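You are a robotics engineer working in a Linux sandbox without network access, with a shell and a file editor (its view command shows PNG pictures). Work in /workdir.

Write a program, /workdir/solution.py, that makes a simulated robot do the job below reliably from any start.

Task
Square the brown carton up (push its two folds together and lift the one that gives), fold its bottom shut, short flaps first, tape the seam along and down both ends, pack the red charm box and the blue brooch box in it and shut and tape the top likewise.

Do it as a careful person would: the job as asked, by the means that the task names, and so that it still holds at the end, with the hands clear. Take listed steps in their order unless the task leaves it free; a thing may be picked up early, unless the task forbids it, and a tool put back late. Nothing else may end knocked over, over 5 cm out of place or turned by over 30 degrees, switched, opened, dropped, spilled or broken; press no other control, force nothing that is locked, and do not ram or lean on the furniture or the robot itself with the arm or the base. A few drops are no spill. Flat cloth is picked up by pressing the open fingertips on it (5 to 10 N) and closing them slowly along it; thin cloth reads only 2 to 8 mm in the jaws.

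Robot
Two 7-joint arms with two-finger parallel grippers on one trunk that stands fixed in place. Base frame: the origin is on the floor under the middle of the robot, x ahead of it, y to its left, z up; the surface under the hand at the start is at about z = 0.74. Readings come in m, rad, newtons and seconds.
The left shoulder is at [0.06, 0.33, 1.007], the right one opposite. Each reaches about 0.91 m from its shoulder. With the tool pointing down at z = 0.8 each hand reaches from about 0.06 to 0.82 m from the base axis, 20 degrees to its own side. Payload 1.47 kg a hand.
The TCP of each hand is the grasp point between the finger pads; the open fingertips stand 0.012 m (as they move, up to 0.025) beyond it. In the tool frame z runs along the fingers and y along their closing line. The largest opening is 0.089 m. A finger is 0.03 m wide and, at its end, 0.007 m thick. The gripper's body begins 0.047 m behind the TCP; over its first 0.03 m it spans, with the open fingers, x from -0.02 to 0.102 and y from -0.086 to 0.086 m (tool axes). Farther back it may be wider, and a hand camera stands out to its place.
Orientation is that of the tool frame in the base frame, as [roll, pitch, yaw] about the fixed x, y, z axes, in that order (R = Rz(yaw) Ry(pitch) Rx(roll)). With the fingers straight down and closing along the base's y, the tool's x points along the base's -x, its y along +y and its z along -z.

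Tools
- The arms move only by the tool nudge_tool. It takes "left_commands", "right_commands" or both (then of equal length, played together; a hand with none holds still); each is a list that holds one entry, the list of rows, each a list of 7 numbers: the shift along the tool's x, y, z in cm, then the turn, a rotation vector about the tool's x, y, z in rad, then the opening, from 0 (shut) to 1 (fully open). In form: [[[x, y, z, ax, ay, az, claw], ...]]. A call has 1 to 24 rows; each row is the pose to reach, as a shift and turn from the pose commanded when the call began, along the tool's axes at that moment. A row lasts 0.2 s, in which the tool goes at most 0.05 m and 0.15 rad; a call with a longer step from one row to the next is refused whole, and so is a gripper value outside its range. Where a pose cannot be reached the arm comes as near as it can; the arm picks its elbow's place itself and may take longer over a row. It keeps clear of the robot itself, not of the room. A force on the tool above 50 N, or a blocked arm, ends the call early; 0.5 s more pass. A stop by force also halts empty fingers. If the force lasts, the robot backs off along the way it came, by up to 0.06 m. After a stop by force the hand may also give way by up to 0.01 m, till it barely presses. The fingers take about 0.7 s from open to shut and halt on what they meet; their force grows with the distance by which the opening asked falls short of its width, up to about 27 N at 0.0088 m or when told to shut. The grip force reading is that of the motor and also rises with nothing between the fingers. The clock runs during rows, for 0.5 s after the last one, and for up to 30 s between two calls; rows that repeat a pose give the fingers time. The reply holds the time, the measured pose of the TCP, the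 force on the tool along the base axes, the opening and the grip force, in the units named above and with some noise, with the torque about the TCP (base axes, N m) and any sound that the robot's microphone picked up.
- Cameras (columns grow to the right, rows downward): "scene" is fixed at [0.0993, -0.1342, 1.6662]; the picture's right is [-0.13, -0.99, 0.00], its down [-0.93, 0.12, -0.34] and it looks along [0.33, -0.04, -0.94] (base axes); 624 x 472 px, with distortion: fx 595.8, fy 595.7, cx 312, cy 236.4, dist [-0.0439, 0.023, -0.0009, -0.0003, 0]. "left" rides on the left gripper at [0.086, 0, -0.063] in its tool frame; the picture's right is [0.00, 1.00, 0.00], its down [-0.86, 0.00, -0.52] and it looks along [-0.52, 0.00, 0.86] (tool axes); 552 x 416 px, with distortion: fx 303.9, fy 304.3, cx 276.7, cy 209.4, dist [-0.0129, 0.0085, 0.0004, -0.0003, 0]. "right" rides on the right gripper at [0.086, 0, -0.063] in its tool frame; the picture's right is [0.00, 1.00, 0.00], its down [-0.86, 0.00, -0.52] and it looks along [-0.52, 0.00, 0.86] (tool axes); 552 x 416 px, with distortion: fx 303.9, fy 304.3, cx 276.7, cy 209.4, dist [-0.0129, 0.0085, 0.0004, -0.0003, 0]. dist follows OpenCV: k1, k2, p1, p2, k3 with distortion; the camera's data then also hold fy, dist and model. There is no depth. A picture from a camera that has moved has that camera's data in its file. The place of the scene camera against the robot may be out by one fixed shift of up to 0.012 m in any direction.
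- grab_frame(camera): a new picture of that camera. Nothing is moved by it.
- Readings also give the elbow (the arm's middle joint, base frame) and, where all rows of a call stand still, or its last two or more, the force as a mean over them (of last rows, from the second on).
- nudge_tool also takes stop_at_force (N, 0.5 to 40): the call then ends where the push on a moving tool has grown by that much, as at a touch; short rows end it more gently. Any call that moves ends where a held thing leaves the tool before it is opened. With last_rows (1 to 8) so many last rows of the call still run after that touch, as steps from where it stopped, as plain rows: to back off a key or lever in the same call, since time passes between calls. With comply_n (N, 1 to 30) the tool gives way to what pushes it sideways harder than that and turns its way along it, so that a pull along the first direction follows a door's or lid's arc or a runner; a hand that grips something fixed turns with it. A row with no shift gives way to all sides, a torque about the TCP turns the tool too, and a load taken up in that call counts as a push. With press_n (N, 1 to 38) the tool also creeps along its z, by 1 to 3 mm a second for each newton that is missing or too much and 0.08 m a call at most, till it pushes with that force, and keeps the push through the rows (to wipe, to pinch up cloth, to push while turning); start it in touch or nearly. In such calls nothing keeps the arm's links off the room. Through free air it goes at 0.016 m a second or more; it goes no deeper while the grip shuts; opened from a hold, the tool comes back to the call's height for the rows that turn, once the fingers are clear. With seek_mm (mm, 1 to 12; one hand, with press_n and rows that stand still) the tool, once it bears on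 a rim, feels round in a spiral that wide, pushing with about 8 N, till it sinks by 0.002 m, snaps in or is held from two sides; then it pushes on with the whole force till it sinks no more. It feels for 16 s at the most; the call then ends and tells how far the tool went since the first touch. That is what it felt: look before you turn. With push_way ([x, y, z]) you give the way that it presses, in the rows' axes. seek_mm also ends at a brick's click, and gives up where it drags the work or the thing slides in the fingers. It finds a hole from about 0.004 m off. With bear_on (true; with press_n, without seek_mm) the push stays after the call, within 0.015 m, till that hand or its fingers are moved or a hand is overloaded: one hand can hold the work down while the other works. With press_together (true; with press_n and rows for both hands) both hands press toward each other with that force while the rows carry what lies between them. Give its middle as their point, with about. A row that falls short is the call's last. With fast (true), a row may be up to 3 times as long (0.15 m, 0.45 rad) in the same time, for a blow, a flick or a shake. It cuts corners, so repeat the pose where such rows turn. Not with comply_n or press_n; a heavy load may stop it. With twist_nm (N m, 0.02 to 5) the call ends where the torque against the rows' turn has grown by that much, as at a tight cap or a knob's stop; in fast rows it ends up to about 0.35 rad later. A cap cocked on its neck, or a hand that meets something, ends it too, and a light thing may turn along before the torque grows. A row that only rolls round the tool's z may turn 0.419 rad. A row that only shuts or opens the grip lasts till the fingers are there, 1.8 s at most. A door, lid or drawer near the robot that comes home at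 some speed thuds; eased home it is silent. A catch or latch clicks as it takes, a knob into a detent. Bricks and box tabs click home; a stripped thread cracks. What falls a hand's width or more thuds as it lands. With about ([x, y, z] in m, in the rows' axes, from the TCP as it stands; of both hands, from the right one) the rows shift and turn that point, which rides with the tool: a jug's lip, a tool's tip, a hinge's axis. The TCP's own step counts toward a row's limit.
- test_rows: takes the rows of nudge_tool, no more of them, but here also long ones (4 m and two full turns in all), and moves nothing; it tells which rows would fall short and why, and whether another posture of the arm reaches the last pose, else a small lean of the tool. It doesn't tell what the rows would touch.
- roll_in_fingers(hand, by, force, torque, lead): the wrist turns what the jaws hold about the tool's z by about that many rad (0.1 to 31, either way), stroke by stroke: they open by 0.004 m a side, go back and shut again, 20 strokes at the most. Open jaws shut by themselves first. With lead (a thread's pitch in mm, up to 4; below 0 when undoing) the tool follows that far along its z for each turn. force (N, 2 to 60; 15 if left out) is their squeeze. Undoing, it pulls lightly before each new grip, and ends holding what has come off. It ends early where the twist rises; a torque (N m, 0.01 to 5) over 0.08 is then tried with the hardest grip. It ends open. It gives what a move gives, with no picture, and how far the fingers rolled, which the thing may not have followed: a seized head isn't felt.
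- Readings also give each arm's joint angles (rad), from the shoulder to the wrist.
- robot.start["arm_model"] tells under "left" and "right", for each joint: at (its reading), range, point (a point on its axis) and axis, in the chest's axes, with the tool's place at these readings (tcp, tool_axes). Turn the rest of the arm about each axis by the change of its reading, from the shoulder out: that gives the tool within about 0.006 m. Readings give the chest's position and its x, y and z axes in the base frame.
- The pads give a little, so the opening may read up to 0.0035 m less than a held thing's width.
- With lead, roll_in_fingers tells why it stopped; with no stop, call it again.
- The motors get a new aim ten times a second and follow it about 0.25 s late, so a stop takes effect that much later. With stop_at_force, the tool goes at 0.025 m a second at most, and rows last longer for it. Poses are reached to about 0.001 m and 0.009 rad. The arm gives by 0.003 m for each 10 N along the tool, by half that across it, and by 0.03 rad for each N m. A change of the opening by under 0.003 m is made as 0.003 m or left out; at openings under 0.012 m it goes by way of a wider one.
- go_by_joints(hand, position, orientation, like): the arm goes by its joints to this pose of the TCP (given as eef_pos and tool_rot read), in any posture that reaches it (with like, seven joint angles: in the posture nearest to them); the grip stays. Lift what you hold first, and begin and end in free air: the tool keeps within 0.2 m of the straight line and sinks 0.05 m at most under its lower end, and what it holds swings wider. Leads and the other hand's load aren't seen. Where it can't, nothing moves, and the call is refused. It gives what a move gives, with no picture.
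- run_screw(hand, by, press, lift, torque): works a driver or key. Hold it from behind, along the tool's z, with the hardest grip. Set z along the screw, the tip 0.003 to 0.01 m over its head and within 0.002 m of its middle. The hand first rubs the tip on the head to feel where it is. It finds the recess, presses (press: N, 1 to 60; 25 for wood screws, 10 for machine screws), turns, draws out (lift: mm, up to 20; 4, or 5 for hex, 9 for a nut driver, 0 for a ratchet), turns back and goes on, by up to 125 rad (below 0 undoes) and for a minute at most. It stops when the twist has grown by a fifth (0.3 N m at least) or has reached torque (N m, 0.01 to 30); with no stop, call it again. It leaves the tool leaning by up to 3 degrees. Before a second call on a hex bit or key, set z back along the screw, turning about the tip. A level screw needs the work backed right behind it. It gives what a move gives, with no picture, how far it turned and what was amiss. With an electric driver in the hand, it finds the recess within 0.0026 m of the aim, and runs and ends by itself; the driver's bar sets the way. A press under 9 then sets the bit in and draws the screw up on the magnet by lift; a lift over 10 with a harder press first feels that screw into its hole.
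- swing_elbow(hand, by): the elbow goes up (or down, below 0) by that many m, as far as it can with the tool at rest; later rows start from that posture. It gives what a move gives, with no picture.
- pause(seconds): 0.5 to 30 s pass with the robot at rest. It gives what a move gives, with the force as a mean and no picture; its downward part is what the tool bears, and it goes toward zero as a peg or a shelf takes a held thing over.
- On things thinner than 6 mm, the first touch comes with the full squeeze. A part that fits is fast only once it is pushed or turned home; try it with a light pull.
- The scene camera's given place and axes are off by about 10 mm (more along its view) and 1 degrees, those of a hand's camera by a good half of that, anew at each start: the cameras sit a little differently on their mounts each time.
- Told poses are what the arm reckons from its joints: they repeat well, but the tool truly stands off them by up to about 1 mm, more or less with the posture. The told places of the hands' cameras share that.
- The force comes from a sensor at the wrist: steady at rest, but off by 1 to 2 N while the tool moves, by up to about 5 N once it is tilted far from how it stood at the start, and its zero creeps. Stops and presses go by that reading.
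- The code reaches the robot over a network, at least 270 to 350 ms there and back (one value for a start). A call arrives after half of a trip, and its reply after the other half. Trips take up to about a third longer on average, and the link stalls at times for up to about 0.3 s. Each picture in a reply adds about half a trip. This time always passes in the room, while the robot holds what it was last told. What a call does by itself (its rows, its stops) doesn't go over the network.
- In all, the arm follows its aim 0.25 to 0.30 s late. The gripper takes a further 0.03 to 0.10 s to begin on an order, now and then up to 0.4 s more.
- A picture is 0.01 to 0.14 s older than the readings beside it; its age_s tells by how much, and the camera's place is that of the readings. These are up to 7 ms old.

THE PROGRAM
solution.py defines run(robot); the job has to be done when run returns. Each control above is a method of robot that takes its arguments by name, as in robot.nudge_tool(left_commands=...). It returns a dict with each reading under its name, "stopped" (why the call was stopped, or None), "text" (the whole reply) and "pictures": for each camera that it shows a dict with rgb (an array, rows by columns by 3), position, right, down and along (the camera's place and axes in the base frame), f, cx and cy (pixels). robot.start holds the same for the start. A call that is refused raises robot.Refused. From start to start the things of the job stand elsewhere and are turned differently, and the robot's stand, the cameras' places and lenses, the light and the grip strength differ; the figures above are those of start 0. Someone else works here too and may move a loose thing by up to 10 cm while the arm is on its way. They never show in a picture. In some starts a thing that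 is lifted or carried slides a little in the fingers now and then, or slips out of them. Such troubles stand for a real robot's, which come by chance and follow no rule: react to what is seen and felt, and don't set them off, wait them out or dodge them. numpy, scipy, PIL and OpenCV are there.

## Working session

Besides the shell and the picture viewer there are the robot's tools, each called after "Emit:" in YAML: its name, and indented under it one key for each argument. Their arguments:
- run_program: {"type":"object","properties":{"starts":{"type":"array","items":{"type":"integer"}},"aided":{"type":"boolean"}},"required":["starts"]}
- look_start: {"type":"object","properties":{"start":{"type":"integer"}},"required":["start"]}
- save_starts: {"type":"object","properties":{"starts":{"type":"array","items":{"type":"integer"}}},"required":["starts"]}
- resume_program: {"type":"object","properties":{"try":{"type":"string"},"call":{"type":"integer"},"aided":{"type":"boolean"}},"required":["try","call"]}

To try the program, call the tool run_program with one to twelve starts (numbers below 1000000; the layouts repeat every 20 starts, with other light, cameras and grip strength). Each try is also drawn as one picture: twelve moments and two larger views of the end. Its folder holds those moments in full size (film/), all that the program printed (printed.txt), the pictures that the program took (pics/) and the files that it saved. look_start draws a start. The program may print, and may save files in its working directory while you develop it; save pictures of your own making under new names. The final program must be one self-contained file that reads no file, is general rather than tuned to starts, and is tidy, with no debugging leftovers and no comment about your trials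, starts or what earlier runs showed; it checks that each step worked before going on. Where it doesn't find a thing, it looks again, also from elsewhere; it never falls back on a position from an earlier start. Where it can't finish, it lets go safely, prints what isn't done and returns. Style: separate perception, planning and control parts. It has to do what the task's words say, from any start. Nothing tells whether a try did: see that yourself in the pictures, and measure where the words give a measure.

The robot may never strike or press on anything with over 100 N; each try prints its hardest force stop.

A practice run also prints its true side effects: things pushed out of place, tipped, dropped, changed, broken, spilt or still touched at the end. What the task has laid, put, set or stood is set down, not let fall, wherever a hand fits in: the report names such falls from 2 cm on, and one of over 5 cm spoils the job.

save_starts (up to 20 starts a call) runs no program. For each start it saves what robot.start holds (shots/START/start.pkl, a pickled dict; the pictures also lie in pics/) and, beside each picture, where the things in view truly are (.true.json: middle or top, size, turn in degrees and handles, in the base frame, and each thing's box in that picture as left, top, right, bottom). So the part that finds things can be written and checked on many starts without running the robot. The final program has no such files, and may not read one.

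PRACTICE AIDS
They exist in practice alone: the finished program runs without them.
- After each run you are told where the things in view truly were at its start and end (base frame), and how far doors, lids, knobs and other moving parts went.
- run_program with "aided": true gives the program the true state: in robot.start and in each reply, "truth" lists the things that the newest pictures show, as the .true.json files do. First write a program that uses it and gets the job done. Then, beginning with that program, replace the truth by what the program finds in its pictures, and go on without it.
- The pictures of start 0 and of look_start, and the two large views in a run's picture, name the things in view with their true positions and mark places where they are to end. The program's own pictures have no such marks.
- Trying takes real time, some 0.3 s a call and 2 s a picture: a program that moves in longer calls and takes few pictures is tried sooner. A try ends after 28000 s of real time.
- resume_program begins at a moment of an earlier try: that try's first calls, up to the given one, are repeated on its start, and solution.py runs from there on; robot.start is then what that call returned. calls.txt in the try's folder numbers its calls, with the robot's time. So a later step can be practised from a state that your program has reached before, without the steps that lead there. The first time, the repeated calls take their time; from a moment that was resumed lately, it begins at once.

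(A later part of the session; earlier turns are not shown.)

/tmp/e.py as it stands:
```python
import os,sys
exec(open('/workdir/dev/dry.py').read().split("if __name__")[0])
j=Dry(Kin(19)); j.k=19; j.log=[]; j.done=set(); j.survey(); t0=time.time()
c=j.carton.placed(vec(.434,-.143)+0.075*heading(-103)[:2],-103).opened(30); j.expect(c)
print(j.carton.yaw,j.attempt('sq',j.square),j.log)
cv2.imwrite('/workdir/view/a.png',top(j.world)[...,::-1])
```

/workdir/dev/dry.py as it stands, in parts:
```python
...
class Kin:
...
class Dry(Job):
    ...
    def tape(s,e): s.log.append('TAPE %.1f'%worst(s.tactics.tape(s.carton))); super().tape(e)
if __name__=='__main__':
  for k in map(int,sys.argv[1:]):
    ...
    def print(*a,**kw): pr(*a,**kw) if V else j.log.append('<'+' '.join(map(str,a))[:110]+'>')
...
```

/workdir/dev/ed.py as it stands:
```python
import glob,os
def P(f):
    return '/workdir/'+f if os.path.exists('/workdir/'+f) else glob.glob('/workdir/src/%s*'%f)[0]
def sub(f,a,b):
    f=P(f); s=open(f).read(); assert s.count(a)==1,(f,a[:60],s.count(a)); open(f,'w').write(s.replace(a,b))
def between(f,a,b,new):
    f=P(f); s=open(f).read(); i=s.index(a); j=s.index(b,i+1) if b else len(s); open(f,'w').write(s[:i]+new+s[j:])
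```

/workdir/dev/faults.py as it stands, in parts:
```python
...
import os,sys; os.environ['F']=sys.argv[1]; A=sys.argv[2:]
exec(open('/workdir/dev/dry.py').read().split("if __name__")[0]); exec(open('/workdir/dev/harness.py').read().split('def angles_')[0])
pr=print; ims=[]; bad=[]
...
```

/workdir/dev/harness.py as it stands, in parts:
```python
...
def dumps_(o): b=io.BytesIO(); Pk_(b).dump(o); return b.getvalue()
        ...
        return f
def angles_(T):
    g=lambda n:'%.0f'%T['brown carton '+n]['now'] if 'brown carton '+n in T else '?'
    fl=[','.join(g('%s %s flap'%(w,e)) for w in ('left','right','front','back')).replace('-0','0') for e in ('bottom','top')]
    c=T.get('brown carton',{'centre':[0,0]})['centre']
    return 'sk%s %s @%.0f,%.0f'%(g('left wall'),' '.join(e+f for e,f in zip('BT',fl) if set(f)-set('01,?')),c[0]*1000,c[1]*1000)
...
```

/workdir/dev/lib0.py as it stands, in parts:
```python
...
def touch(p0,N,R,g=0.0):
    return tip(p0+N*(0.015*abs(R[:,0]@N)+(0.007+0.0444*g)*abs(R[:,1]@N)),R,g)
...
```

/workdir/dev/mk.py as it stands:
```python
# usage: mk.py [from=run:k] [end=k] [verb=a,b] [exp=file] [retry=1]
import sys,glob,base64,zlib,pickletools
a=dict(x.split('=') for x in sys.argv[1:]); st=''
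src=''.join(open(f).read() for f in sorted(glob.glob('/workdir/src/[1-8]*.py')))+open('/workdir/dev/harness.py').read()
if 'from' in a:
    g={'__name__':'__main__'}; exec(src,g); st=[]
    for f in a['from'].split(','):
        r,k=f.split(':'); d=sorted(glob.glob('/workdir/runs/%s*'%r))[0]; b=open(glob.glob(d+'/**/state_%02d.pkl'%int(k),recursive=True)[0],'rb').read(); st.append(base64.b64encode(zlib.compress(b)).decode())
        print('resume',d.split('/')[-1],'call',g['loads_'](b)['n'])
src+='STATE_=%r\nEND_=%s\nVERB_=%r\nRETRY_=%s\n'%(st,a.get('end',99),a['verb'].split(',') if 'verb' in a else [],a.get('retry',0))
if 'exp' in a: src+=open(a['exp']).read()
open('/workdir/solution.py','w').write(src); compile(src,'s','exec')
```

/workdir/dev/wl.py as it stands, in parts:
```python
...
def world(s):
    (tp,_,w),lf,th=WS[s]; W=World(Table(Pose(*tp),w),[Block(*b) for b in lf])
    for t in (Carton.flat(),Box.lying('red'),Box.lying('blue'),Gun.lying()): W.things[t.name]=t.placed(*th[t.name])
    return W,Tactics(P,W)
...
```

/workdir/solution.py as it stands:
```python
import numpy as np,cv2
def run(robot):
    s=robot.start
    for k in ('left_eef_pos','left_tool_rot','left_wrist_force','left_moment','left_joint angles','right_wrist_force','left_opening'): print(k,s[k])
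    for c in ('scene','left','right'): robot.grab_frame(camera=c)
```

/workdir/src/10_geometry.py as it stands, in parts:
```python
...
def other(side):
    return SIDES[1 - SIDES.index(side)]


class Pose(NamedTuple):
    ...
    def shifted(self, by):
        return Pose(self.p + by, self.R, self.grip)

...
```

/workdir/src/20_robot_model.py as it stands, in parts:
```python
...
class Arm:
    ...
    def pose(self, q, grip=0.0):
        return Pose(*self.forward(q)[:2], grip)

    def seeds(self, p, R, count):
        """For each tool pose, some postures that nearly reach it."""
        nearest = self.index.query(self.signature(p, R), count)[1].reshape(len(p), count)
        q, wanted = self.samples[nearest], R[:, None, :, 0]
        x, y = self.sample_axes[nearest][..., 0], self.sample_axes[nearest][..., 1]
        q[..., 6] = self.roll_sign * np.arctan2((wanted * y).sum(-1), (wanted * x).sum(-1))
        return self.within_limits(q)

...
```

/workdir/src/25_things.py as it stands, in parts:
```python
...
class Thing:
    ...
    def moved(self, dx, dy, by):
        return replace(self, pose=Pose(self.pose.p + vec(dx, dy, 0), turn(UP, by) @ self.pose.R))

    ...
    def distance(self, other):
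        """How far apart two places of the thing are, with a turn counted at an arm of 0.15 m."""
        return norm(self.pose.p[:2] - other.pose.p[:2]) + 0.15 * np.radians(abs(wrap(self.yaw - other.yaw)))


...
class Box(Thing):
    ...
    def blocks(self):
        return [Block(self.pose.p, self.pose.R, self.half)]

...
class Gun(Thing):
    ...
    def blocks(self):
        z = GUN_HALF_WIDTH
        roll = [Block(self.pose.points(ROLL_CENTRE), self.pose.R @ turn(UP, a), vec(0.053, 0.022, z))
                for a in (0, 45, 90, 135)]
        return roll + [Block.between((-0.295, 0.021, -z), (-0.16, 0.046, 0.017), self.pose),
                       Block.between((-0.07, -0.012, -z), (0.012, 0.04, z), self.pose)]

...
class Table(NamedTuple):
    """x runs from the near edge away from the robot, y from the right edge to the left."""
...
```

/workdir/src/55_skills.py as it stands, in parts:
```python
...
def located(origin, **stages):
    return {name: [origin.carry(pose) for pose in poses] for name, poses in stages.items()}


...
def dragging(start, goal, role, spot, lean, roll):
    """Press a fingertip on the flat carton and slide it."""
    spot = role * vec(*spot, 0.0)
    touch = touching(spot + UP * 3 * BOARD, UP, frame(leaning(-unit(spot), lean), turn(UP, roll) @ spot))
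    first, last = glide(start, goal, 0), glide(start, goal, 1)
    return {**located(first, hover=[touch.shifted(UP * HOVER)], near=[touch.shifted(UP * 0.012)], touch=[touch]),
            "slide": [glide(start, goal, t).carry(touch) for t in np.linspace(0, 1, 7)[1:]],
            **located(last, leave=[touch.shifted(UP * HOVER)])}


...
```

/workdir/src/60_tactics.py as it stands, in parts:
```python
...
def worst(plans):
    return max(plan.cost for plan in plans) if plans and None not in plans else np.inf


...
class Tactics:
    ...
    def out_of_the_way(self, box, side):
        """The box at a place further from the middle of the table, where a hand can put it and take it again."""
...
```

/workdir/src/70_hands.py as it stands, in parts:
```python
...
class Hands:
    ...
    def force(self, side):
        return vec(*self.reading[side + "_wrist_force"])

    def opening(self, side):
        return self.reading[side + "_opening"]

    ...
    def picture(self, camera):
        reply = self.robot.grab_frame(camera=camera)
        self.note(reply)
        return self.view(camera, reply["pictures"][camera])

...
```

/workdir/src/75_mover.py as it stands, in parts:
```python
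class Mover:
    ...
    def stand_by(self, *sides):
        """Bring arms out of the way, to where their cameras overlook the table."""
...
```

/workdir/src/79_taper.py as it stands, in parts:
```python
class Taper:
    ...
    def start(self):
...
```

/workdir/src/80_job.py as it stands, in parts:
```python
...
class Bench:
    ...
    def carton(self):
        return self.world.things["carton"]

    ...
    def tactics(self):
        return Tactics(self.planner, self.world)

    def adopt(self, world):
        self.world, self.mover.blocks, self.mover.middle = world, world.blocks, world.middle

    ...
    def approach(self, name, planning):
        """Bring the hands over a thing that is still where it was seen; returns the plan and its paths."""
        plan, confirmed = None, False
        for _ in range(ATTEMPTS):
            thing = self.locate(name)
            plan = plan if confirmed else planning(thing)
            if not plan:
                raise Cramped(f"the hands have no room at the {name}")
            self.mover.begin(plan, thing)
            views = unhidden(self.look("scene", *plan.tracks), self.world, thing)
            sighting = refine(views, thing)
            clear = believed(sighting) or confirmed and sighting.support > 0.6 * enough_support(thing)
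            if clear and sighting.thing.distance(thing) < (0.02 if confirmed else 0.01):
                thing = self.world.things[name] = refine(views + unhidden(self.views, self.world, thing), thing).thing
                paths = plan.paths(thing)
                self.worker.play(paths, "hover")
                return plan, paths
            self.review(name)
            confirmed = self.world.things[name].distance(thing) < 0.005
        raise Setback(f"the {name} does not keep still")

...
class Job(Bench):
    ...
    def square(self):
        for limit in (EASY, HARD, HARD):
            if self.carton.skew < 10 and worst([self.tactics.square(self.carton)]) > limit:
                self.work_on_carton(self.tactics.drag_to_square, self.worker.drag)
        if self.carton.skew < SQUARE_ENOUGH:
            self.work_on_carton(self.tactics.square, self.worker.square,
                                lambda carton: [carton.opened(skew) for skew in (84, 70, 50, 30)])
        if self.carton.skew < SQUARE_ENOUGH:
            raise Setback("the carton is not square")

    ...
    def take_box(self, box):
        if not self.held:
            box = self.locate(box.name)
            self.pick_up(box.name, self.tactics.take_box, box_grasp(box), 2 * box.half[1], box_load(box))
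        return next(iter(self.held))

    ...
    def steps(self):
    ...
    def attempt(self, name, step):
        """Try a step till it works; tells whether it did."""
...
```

```bash
cd /workdir && export OMP_NUM_THREADS=1 OPENBLAS_NUM_THREADS=1 && cat >> /tmp/e.py <<'E'
for b in j.world.boxes:
    t=j.tactics.take_box(b); print(b.name,t and t.cost, t and j.tactics.out_of_the_way(b,*t.tracks), b.blocks()[0].distance(j.world.middle))
    if not t:
        for e in (1,-1): why('left',partial(box_taking,b),(e,),j.world.blocks(b.name))
E
python3 /tmp/e.py | tail -6
```

```text
red box None None 0.2229128634714325
left (1,) room -0.022@near/12 stretch 0.49-0.50 n 12 link 0.122 self 0.28
left (-1,) room -0.022@near/8 stretch 0.61-0.62 n 12 link 0.13 self 0.344
blue box None None 0.23288342174507168
left (1,) room -0.015@near/16 stretch 0.45-0.46 n 12 link 0.138 self 0.256
left (-1,) room -0.025@near/13 stretch 0.43-0.44 n 9 link 0.134 self 0.207
```

View /workdir/view/a.png

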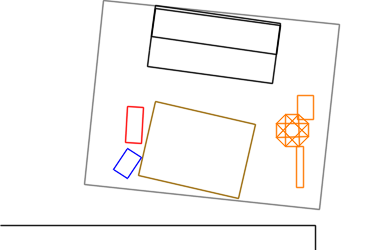

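```bash
cd /workdir && export OMP_NUM_THREADS=1 OPENBLAS_NUM_THREADS=1 && python3 - <<'E'
exec(open('dev/ed.py').read())
sub('55','''    """Press a fingertip on the flat carton and slide it."""''','''    """Press a fingertip on the carton, which is flat or yields till it is, and slide it."""''')
sub('55','''    return {**located(first, hover=[touch.shifted(UP * HOVER)], near=[touch.shifted(UP * 0.012)], touch=[touch]),
''','''    near, above = (touch.shifted(UP * (2 * HALF_WIDTH * sin(start.skew) + gap)) for gap in (0.007, HOVER - 0.005))
    return {**located(first, hover=[above], near=[near], touch=[touch]),
''')
sub('55',"**located(last, leave=[touch.shifted(UP * HOVER)])}","**located(last, leave=[above])}")
sub('80',"if self.carton.skew < 10 and worst(","if self.carton.skew < 45 and worst(")
E
python3 /tmp/e.py | head -3
(python3 dev/dry.py 19 15 0 1 2 3 4 5 6 7 > /tmp/d1.txt 2>&1 &) ; (python3 dev/dry.py 8 9 10 11 12 13 14 16 17 18 > /tmp/d2.txt 2>&1 &); sleep 540; cat /tmp/d1.txt /tmp/d2.txt
```

```text
-102.99999999999999 True ['drag', 'squa 1.2']
red box 0.44882829785124567 Box(pose=Pose(p=array([0.686, 0.069, 0.755]), R=array([[ 0.995,  0.105,  0.   ],
       [-0.105,  0.995,  0.   ],
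19 n457 61s drag squa 2.5 tipp 1.2 shor carr long gun_ TAPE 1.1 yyy tipp tipp carr box_ pack box_ pack shor carr long gun_ TAPE 1.3 yyy
15 n454 79s drag squa tipp shor carr long gun_ TAPE 1.7 yyy tipp tipp carr box_ pack box_ pack shor carr long 1.6 gun_ TAPE 1.0 yyy
0 n450 92s drag squa 1.1 tipp 1.6 shor carr long 1.5 gun_ 1.2 TAPE 2.0 yyy tipp tipp carr box_ pack box_ pack shor carr long gun_ 1.2 TAPE 0.7 yyy
1 n468 68s drag squa tipp shor carr long gun_ TAPE 1.4 y.........y tipp tipp carr box_ pack box_ pack shor carr long gun_ TAPE 0.9 y.........y
2 n446 95s drag squa 1.1 tipp 1.7 shor carr long 1.1 gun_ 1.6 TAPE 1.0 yyy tipp 1.3 tipp 1.3 carr box_ pack box_ pack shor carr long gun_ 1.6 TAPE 0.6 y...yy
3 n452 47s drag squa tipp 1.1 shor carr long gun_ TAPE 1.6 y.........y tipp 1.2 tipp box_ pack box_ pack shor carr long gun_ TAPE 1.7 ...yyy
4 n463 44s drag 1.6 squa tipp shor carr long gun_ TAPE 1.3 .........yy tipp tipp carr box_ pack box_ pack shor carr long gun_ TAPE 1.3 ....yyy
8 n453 67s drag squa tipp 1.1 shor carr long gun_ 2.0 TAPE 1.7 yyy tipp 1.0 tipp 1.2 carr box_ pack box_ pack shor carr long 1.2 gun_ 2.0 TAPE 1.0 yyy
9 n453 67s drag squa tipp 1.6 shor carr long gun_ TAPE 1.5 yyy tipp tipp carr box_ pack box_ pack shor carr long gun_ TAPE 1.0 .yyy
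10 n471 52s drag squa tipp shor carr long gun_ TAPE 1.5 y....yy tipp tipp carr box_ pack box_ pack shor carr long gun_ TAPE 1.6 y...yy
11 n454 62s drag squa tipp 1.2 shor carr long gun_ TAPE 1.2 y....yy tipp tipp carr box_ pack box_ pack shor carr long gun_ TAPE 1.4 y.yy
12 n470 63s drag squa 1.5 tipp tipp shor carr long gun_ 1.6 TAPE 1.2 yyy tipp tipp carr box_ pack box_ pack shor carr long gun_ 1.6 TAPE 0.8 yyy
13 n454 57s drag squa tipp 1.3 shor carr long gun_ 1.3 TAPE 1.5 yyy tipp tipp carr box_ pack box_ pack shor carr long gun_ 1.3 TAPE 1.0 yyy
14 n429 39s squa tipp shor carr long gun_ 1.2 TAPE 1.3 ...yyy tipp tipp box_ pack box_ pack shor carr long gun_ 1.2 TAPE 1.4 yyy
16 n497 61s drag drag drag squa 1.1 tipp shor carr long gun_ TAPE 1.2 .........yy tipp tipp 1.0 carr box_ pack box_ pack shor carr long 1.1 gun_ TAPE 1.3 yyy
17 n457 58s drag squa tipp shor carr long gun_ 1.5 TAPE 1.4 y.........y tipp tipp carr box_ pack box_ pack shor carr long gun_ 1.5 TAPE 1.7 .yyy
```

View /workdir/runs/071_start77/film.png

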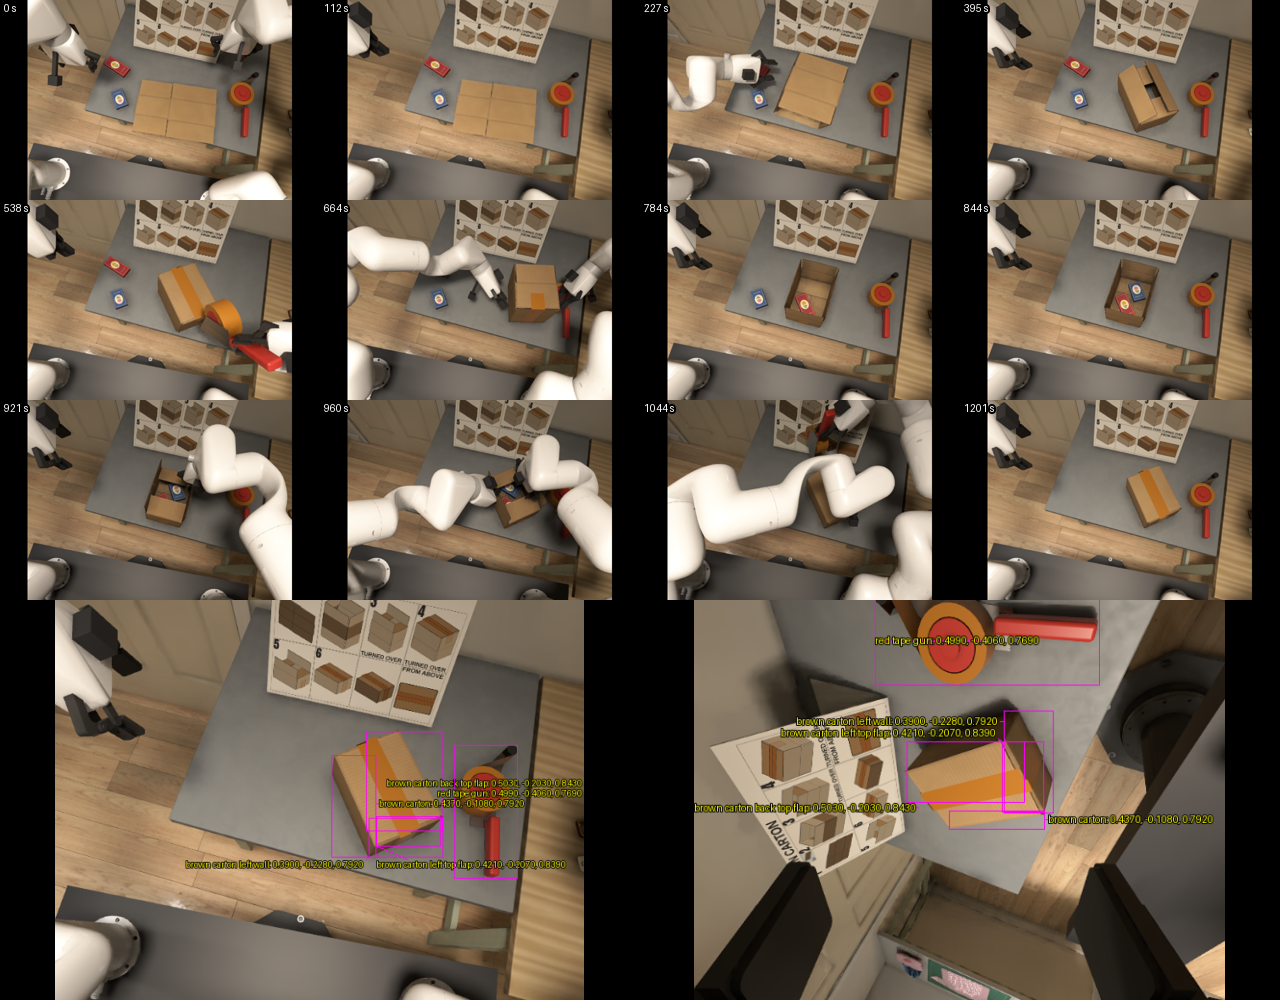

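```bash
cd /workdir && grep -H . runs/071*/printed.txt | cut -c1-150 | grep -v start79; cat /tmp/d1.txt /tmp/d2.txt | grep -E "^(5|6|7|18) "
cd runs/071_start76; ls pics/*scene.png | tr '\n' ' ' | sed 's/pics\///g;s/_scene.png//g'
```

```text
runs/071_start71/printed.txt:Could not pack the blue box yet: the left arm did not get through: stopped (left hand): the held thing left the tool; the
runs/071_start76/printed.txt:Could not put the tape gun back yet: the hand lost what it held
runs/071_start76/printed.txt:Could not pack the blue box yet: stopped in row 5 (right hand): the held thing left the tool; the commanded pose is now t
5 n465 57s drag squa tipp shor carr long gun_ TAPE 1.6 ...yyy tipp tipp carr box_ pack box_ pack shor carr long gun_ TAPE 1.2 y...yy
6 n432 43s squa tipp shor carr long gun_ 1.4 TAPE 1.3 ....yyy tipp tipp carr box_ pack box_ pack shor carr long 1.2 gun_ 1.4 TAPE 1.5 yyy
7 n455 62s drag squa tipp 1.0 shor carr long gun_ TAPE 1.4 .yyy tipp tipp carr box_ pack box_ pack shor carr carr long gun_ TAPE 1.4 y.yy
18 n469 56s drag squa tipp 1.0 shor carr long gun_ TAPE 1.5 ....yyy tipp tipp carr box_ pack box_ pack shor carr long gun_ TAPE 0.9 ....yyy
000 067 077 083 105 116 121 142 153 158 174 181 186 197 205 209 218 226 231 245 252 256 273 334 353 361 365 388 398 403 418 429 434 448 454 458 468 474 478 486 498 504 508 518 524 528 537 549 558 563 575 581 585 595 602 607 620 627 631 646 704 733 
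```

```bash
cd /workdir && cat > dev/sc.py <<'E'
# sc.py run n1 n2 ... : cropped scene pics side by side
import sys,cv2,numpy as np
r=sys.argv[1]; a=[]
for n in sys.argv[2:]:
    im=cv2.imread('/workdir/runs/%s/pics/%s.png'%(r,n if '_' in n else '%03d_scene'%int(n))); im=cv2.resize(im,(400,302),interpolation=cv2.INTER_AREA); cv2.putText(im,n,(4,16),0,.55,(0,255,255),1); a.append(im)
a+=[a[0]*0]*(-len(a)%4); cv2.imwrite('/workdir/view/a.png',np.vstack([np.hstack(a[i:i+4]) for i in range(0,len(a),4)]))
E
python3 dev/sc.py 071_start76 353 361 365 388 478 486 498 549
```

```text
(no output)
```

View /workdir/view/a.png

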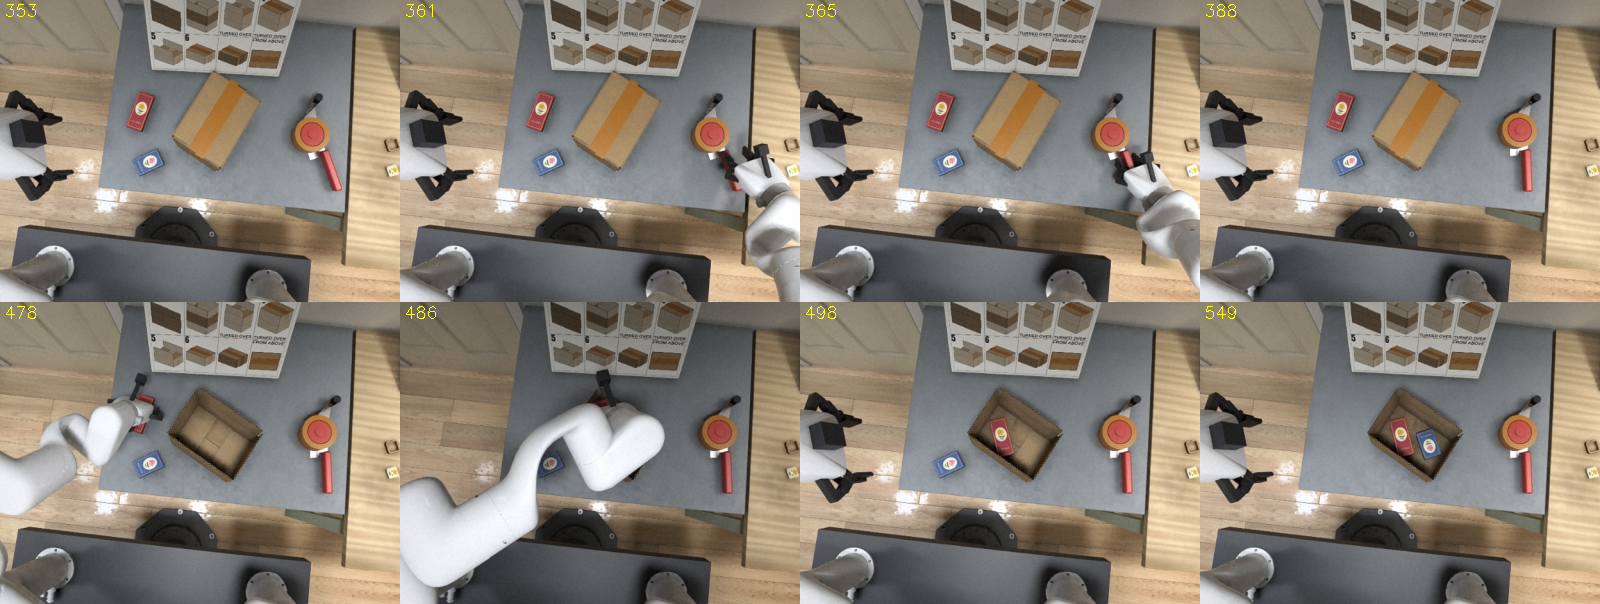

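```bash
cd /workdir && export OMP_NUM_THREADS=1 OPENBLAS_NUM_THREADS=1 && cat > dev/noisy.py <<'E'
# noisy.py endstep seeds(a:b) layouts... : dry runs with small perception noise and other planner seeds
import os,sys; A=sys.argv[1:]
exec(open('/workdir/dev/dry.py').read().split("if __name__")[0]); exec(open('/workdir/dev/harness.py').read().split('def angles_')[0])
pr=print
for k in map(int,A[2:]):
  out=[]
  for seed in range(*map(int,A[1].split(':'))):
    j=Dry(Kin(k)); j.k=k; j.log=[]; j.done=set(); r=np.random.default_rng(seed+100*k); j.planner.random=np.random.default_rng(seed); W=world(k)[0]; t0=time.time()
    for n,t in W.things.items(): W.things[n]=t.moved(*r.normal(size=3)*(.002,.002,.7))
    W.table=Table(W.table.pose.shifted(r.normal(size=3)*(.005,.005,0)),W.table.width)
    j.mover.stand_by(); j.adopt(W)
    def print(*a): j.log.append('<'+str(a[0]).split(': ')[-1][:50]+'>')
    try: ok=all(j.attempt(*st) for st in j.steps()[1:int(A[0])])
    except Exception: ok=False; j.log.append(traceback.format_exc()[-500:])
    print=pr
    if not ok: open('/tmp/bad_%d_%d.pkl'%(k,seed),'wb').write(dumps_(j.world))
    L=j.log if int(A[0])<5 else [x for x in j.log if x[0]=='<' or (' ' in x and x[-3:].replace('.','').isdigit() and float(x[-3:])>2.2)]
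    out.append(('' if ok else 'FAIL%d '%seed)+' '.join(L).replace('drag','d').replace('squa','s').replace('tipp','t').replace('the hands have no room at the','noroom'))
  print(k,' | '.join(out),flush=True)
E
(python3 dev/noisy.py 3 0:10 19 0 > /tmp/d1.txt 2>&1 &) ; (python3 dev/noisy.py 3 0:10 16 15 > /tmp/d2.txt 2>&1 &); sleep 575; cat /tmp/d1.txt /tmp/d2.txt
```

```text
19 d s 2.5 t 1.2 | d s 2.5 t 1.1 | d d s 1.7 t 1.0 | d s 2.0 t 1.1 | d d d <noroom carton> box_ d s t | d s 1.7 t | d s 2.1 t 1.4 | d s 1.5 t 1.3 | d d d <noroom carton> box_ d s t 1.2 | d s 1.6 t 1.2
0 d s 1.1 t 1.5 | d s 1.0 t 1.7 | d s 1.0 t 1.5 | d s 1.0 t 1.6 | d s 1.0 t 1.5 | d s 1.2 t 1.4 | d s t 1.6 | d s t 1.7 | d s 1.3 t 1.9 | d s t 1.4
16 d s 1.1 t | d s t | d s t | d s 1.4 t | d s t | d s 1.2 t | d s 1.1 t | d s 1.3 t | d d s 1.4 t | d d s 1.3 t
15 d s t 1.1 | d s t 1.2 | d s t | s t | d s t 1.2 | d s t | s t | d s t 1.4 | d s t 1.2 | d s t 1.1
```

```bash
cd /workdir && cat exp/gunflip.py; tail -25 runs/070_start45/log.txt | cut -c1-200; sed -n 236,250p runs/070_start45/calls.txt
```

```text
def EXP_(job,R):
    H=job.hands; job.review(); N=Gun.name; home=job.homes[N]=job.world.things[N]
    def tr(): print('TRUE',R.n,{k:v for k,v in R.T.get('red tape gun',{}).items() if k in('centre','yaw','tilt')})
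    def back():
        job.homes[N]=home; print('RESULT',job.attempt('back',job.put_gun_back)); tr(); job.homes[N]=home
    def spots(g): return (g.moved(x,y,by) for y in(0.12,0.08,0.16,0.04,0) for x in(-0.05,0,0.05,-0.1,-0.15,-0.2,-.25,-.3) for by in(0,30,-30,60,-60,90,-90,135,-135,180))
    def lay(gun):
        T=job.tactics
        for goal in spots(home.upsets()[1]):
            if job.world.table.inset(goal.skin()).min()>0.0 and T.passes(righting_course(gun,goal),0.02):
                p=T.one_handed(gun,lambda seen:partial(righting,righting_course(seen,goal)),list(itertools.product(BOTH_WAYS,(0,-20,20))),goal,seeds=10)
                if p: return p
    try:
        plan,paths=job.close_in(N,lay); job.lost[N]=job.world.things[N]=plan.goal; print('GOAL',plan.goal.pose.p,plan.goal.yaw); job.worker.carry(paths); job.review(N); tr()
    except Setback as e: print('FAIL',e); job.recover()
    back()
    try:
        job.take_gun()
        for goal in spots(home.upsets()[2].tilted(X,-14).tilted(UP,-12)):
            goal=Gun(goal.pose.shifted(UP*0.008))
            plan=job.world.table.inset(goal.skin()).min()>0.02 and job.world.room_around(goal)>0.04 and job.tactics.put_back(goal,'right',GUN_GRASP,0.55)
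            if plan: break
        job.mover.begin(plan,goal); paths=plan.paths(goal); job.worker.play(paths,'hover','near','down'); job.lost[N]=job.let_go('right'); H.grip('right',0.75); H.rest(1)
        H.shift('right',-H.aim['right'].R[:,2]*0.08,step=0.01); H.shift('right',UP*0.12); job.review(N); tr()
    except Exception as e: print('FAIL',repr(e)); job.recover()
    back()
    c=job.carton
    job.work_on_carton(lambda c:next(filter(None,(job.tactics.carry(c,c.moved(x,y,b),0.02) for x in(0,-.03) for y in(0.06,-0.06) for b in(30,-30))),None),job.worker.tip)
    print('end')
   #648 see 570,-53,160 sk87 90,90,45,55 s0.88 err 2,1,1/0.1 | sk88 B89,89,53,46 @598,16
   #648 see tape gun s0.26 err -0,-3,2/0.4 up [ 0.  0. -1.] at [ 0.564 -0.172] 9
Could not back yet: the tape gun was not found
   #651 see 570,-54,160 sk87 90,90,46,56 s0.92 err 2,1,1/-0.0 | sk88 B89,89,53,46 @598,16
   #651 see tape gun s0.30 err 1,-4,2/1.4 up [ 0.  0. -1.] at [ 0.564 -0.171] 10
   #654 see 570,-54,160 sk87 90,90,46,56 s0.92 err 2,1,1/-0.0 | sk88 B89,89,53,46 @598,16
   #654 see tape gun s0.30 err 1,-4,2/0.4 up [ 0.  0. -1.] at [ 0.566 -0.173] 9
   #694 see 570,-54,160 sk87 90,90,45,53 s0.90 err 1,1,1/0.3 | sk88 B89,89,53,46 @598,16
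   #694 see tape gun s0.23 err 1,-3,2/-0.3 up [ 0.  0. -1.] at [ 0.567 -0.174] 9
Could not back yet: the tape gun was not found
   #697 see 570,-54,160 sk87 90,90,46,56 s0.94 err 2,1,1/-0.1 | sk88 B89,89,53,46 @598,16
   #697 see tape gun s0.30 err 1,-4,2/1.5 up [ 0.  0. -1.] at [ 0.564 -0.171] 10
   #700 see 570,-54,160 sk87 90,90,46,56 s0.93 err 2,1,1/0.0 | sk88 B89,89,53,46 @598,16
   #700 see tape gun s0.30 err 1,-4,2/1.5 up [ 0.  0. -1.] at [ 0.564 -0.171] 11
   #741 see 570,-53,160 sk88 90,90,45,53 s0.86 err 1,2,1/0.0 | sk88 B89,89,53,46 @598,16
   #741 see tape gun s0.25 err 1,-3,2/-0.1 up [ 0.  0. -1.] at [ 0.566 -0.173] 9
Could not back yet: the tape gun was not found
RESULT False
TRUE 741 {'centre': [0.433, -0.242, 0.767], 'yaw': 9.0, 'tilt': 174}
   #750 at carton cost 0.48 {'l': (1, 55, 0), 'r': (-1, 55, 0)} err 2,1,1/-0.0 -> 570,7,-170 sk88 90,90,45,53
   #754 see 571,-55,160 sk87 90,90,47,51 s0.74 err 2,-0,1/0.5 | sk88 B89,89,53,46 @598,16
     #757 bear l 8.6/9.0 in 1 by 2 o53.2 
   #767 see 569,8,-169 sk88 90,90,45,55 s0.87 err -2,2,1/0.5 | sk88 B89,89,53,45 @559,82
   #767 see tape gun s0.28 err 1,-4,2/0.7 up [ 0.  0. -1.] at [ 0.565 -0.172] 10
end
236 437.3 s nudge_tool
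237 439.2 s nudge_tool
238 440.5 s nudge_tool
239 442.3 s nudge_tool
240 445.7 s nudge_tool
241 447.7 s go_by_joints
242 449.8 s go_by_joints
243 451.5 s nudge_tool
244 451.9 s grab_frame
245 452.5 s grab_frame
246 453.1 s grab_frame
247 454.6 s grab_frame
248 455.1 s grab_frame
249 455.7 s grab_frame
250 458.8 s go_by_joints
```

```bash
cd /workdir && cat > exp/gunback.py <<'E'
def EXP_(job,R):
    H=job.hands; H.aim={s:H.pose(s) for s in SIDES}; N=Gun.name; job.homes[N]=job.lost[N]=job.world.things.pop(N); R.n=243
    def tr(w=''): print('TRUE',w,R.n,{k:v for k,v in R.T.get('red tape gun',{}).items() if k in('centre','yaw','tilt')})
    pl=job.worker.play
    def play(paths,*st,**k):
        try: return pl(paths,*st,**k)
        finally:
            if st[0] in('carry','down','leave'):
                s,=paths; H.picture('scene'); H.picture(other(s)); tr('%s F%s o%.1f'%(st[0],H.force(s),H.opening(s)*1000))
    job.worker.play=play
    print('RESULT',job.attempt('back',job.put_gun_back)); tr()
    print('end ')
E
python3 dev/mk.py from=062_start45:5 exp=exp/gunback.py
```

```text
resume 062_start45 call 220
```

Emit:
resume_program:
  try: "070_start45"
  call: 243
  aided: true

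```text
start 45: the program ran to its end; ended at 794 s after 213 calls; force stops 0; side effects: pd rim square was pushed out of place; picture: runs/073_start45/film.png
truly, at the start (base frame, m): brown carton middle [0.524, 0.029, 0.742], turned -59.0 degrees; red charm box middle [0.627, 0.24, 0.755], turned 77.0 degrees; brown carton inside top [0.486, 0.006, 0.818], turned -59.0 degrees; blue brooch box middle [0.431, 0.202, 0.757], turned -111.0 degrees; brown carton back bottom flap middle [0.524, -0.145, 0.751], turned to 0.0 degrees (shut 90.0, open 0.0); brown carton front bottom flap middle [0.448, -0.016, 0.742], turned to 0.0 degrees (shut 90.0, open 0.0); brown carton left bottom flap middle [0.436, 0.012, 0.748], turned to 0.0 degrees (shut 90.0, open 0.0); brown carton back wall middle [0.601, -0.1, 0.751], turned to 178.0 degrees (shut 90.0, open 0.0); brown carton left wall middle [0.509, 0.055, 0.748], turned to 2.0 degrees (shut 90.0, open 0.0); red tape gun middle [0.563, -0.372, 0.769], turned 6.0 degrees; brown carton back top flap middle [0.677, -0.055, 0.751], turned to 0.0 degrees (shut 90.0, open 0.0); brown carton front top flap middle [0.601, 0.074, 0.742], turned to 0.0 degrees (shut 90.0, open 0.0); brown carton left top flap middle [0.582, 0.098, 0.748], turned to 0.0 degrees (shut 90.0, open 0.0)
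truly, at the end (base frame, m): brown carton middle [0.598, 0.016, 0.866], turned 160.0 degrees; red charm box middle [0.627, 0.24, 0.755], turned 77.0 degrees; brown carton inside top [0.572, -0.056, 0.911], turned 160.0 degrees; blue brooch box middle [0.431, 0.202, 0.757], turned -111.0 degrees; brown carton right bottom flap middle [0.504, -0.032, 0.914], turned to 88.6 degrees (shut 90.0, open 0.0); brown carton front bottom flap middle [0.588, -0.012, 0.94], turned to 52.8 degrees (shut 90.0, open 0.0); brown carton right wall middle [0.469, -0.018, 0.866], turned to 87.6 degrees (shut 90.0, open 0.0); red tape gun middle [0.461, -0.526, 0.786], turned -64.0 degrees; brown carton back bottom flap middle [0.549, -0.1, 0.944], turned to 45.5 degrees (shut 90.0, open 0.0)
truly, parts that move: brown carton back bottom flap turns from 90 (shut) to 0 (open) degrees: 0 at the start, 0 to 45.5 on the way, 45.5 at the end; brown carton front bottom flap turns from 90 (shut) to 0 (open) degrees: 0 at the start, 0 to 52.8 on the way, 52.8 at the end; brown carton left bottom flap turns from 90 (shut) to 0 (open) degrees: 0 at the start, 0 to 88.7 on the way, 88.7 at the end; brown carton back wall turns from 90 (shut) to 0 (open) degrees: 178 at the start, 92.4 to 178 on the way, 92.4 at the end; brown carton left wall turns from 90 (shut) to 0 (open) degrees: 2 at the start, 2 to 87.6 on the way, 87.6 at the end; brown carton back top flap turns from 90 (shut) to 0 (open) degrees: 0 at the start, 0 to 1.3 on the way, 1.3 at the end; brown carton front top flap turns from 90 (shut) to 0 (open) degrees: 0 at the start, -0.2 to 0 on the way, -0.2 at the end; brown carton left top flap turns from 90 (shut) to 0 (open) degrees: 0 at the start, 0 to 0 on the way, 0 at the end
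Could not back yet: stopped in row 4 (right hand): the force on the tool changed by as much as was asked; the commanded pose now l
Could not back yet: stopped in row 4 (right hand): the force on the tool changed by as much as was asked; the commanded pose now l
Could not back yet: stopped in row 4 (right hand): the force on the tool changed by as much as was asked; the commanded pose now l
Could not back yet: the tape gun was not found
Could not back yet: the tape gun was not found
end
```

```bash
cd /workdir && grep -v " sk8" runs/073_start45/log.txt | cut -c1-170 | head -40
```

```text
   #247 see blue box s0.89 err 1,-4,0/-0.1 up [0. 0. 1.] at [0.432 0.198] -21
   #247 see tape gun s0.60 err ? up [ 0.  0. -1.] at [ 0.566 -0.17 ] 10
   #267 at tape gun cost 3.22 {'r': (1, 40)} err 5,-4,-2/-1.5 
   #268 nudge_tool stopped in row 4 (right hand): the force on the tool changed by as muc
Could not back yet: stopped in row 4 (right hand): the force on the tool changed by as much as was asked; the commanded pose now lies on the row's line, as far along as t
   #277 see tape gun s0.58 err 4,-3,-2/0.7 up [ 0.  0. -1.] at [ 0.57 -0.17] 10
   #294 at tape gun cost 2.81 {'r': (1, 20)} err 4,-4,-2/-2.1 
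   #295 nudge_tool stopped in row 4 (right hand): the force on the tool changed by as muc
Could not back yet: stopped in row 4 (right hand): the force on the tool changed by as much as was asked; the commanded pose now lies on the row's line, as far along as t
   #304 see tape gun s0.58 err 3,-3,-2/0.5 up [ 0.  0. -1.] at [ 0.573 -0.168] 9
   #321 at tape gun cost 2.96 {'r': (1, 20)} err 3,-5,-2/-2.6 
   #322 nudge_tool stopped in row 4 (right hand): the force on the tool changed by as muc
Could not back yet: stopped in row 4 (right hand): the force on the tool changed by as much as was asked; the commanded pose now lies on the row's line, as far along as t
   #331 see tape gun s0.60 err 4,-3,-2/0.6 up [ 0.  0. -1.] at [ 0.576 -0.168] 9
   #348 at tape gun cost 0.85 {'r': (1, 0)} err 2,-4,-2/-2.2 
   #351 see tape gun s0.22 err 4,-3,-2/-0.8 up [ 0.  0. -1.] at [ 0.578 -0.171] 7
TRUE carry F[-0.7  0.6 -3.9] o22.0 356 {'centre': [0.526, -0.401, 0.828], 'yaw': 40.0, 'tilt': 121}
TRUE down F[-0.5  0.6 -4.2] o22.0 359 {'centre': [0.515, -0.375, 0.833], 'yaw': 38.0, 'tilt': 103}
TRUE leave F[-0.7  0.8 -1.8] o53.6 363 {'centre': [0.473, -0.317, 0.835], 'yaw': 15.0, 'tilt': 97}
   #364 go_by_joints  heard: thud
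   #369 see tape gun s0.22 err 4,-7,3/162.2 up [ 0.4 -0.9  0. ] at [ 0.449 -0.421] 98
   #410 see tape gun s0.18 err -95,145,-17/-175.3 up [0. 0. 1.] at [ 0.337 -0.233] 121
Could not back yet: the tape gun was not found
   #413 see tape gun s0.18 err 4,-7,3/162.5 up [ 0.4 -0.9  0. ] at [ 0.448 -0.42 ] 99
   #416 see tape gun s0.18 err 4,-8,3/162.6 up [ 0.4 -0.9  0. ] at [ 0.448 -0.421] 99
   #456 see tape gun s0.19 err 6,-10,3/167.2 up [ 0.4 -0.9  0. ] at [ 0.441 -0.425] 103
Could not back yet: the tape gun was not found
RESULT False
TRUE  456 {'centre': [0.461, -0.526, 0.786], 'yaw': -64.0, 'tilt': 90}
end 
```

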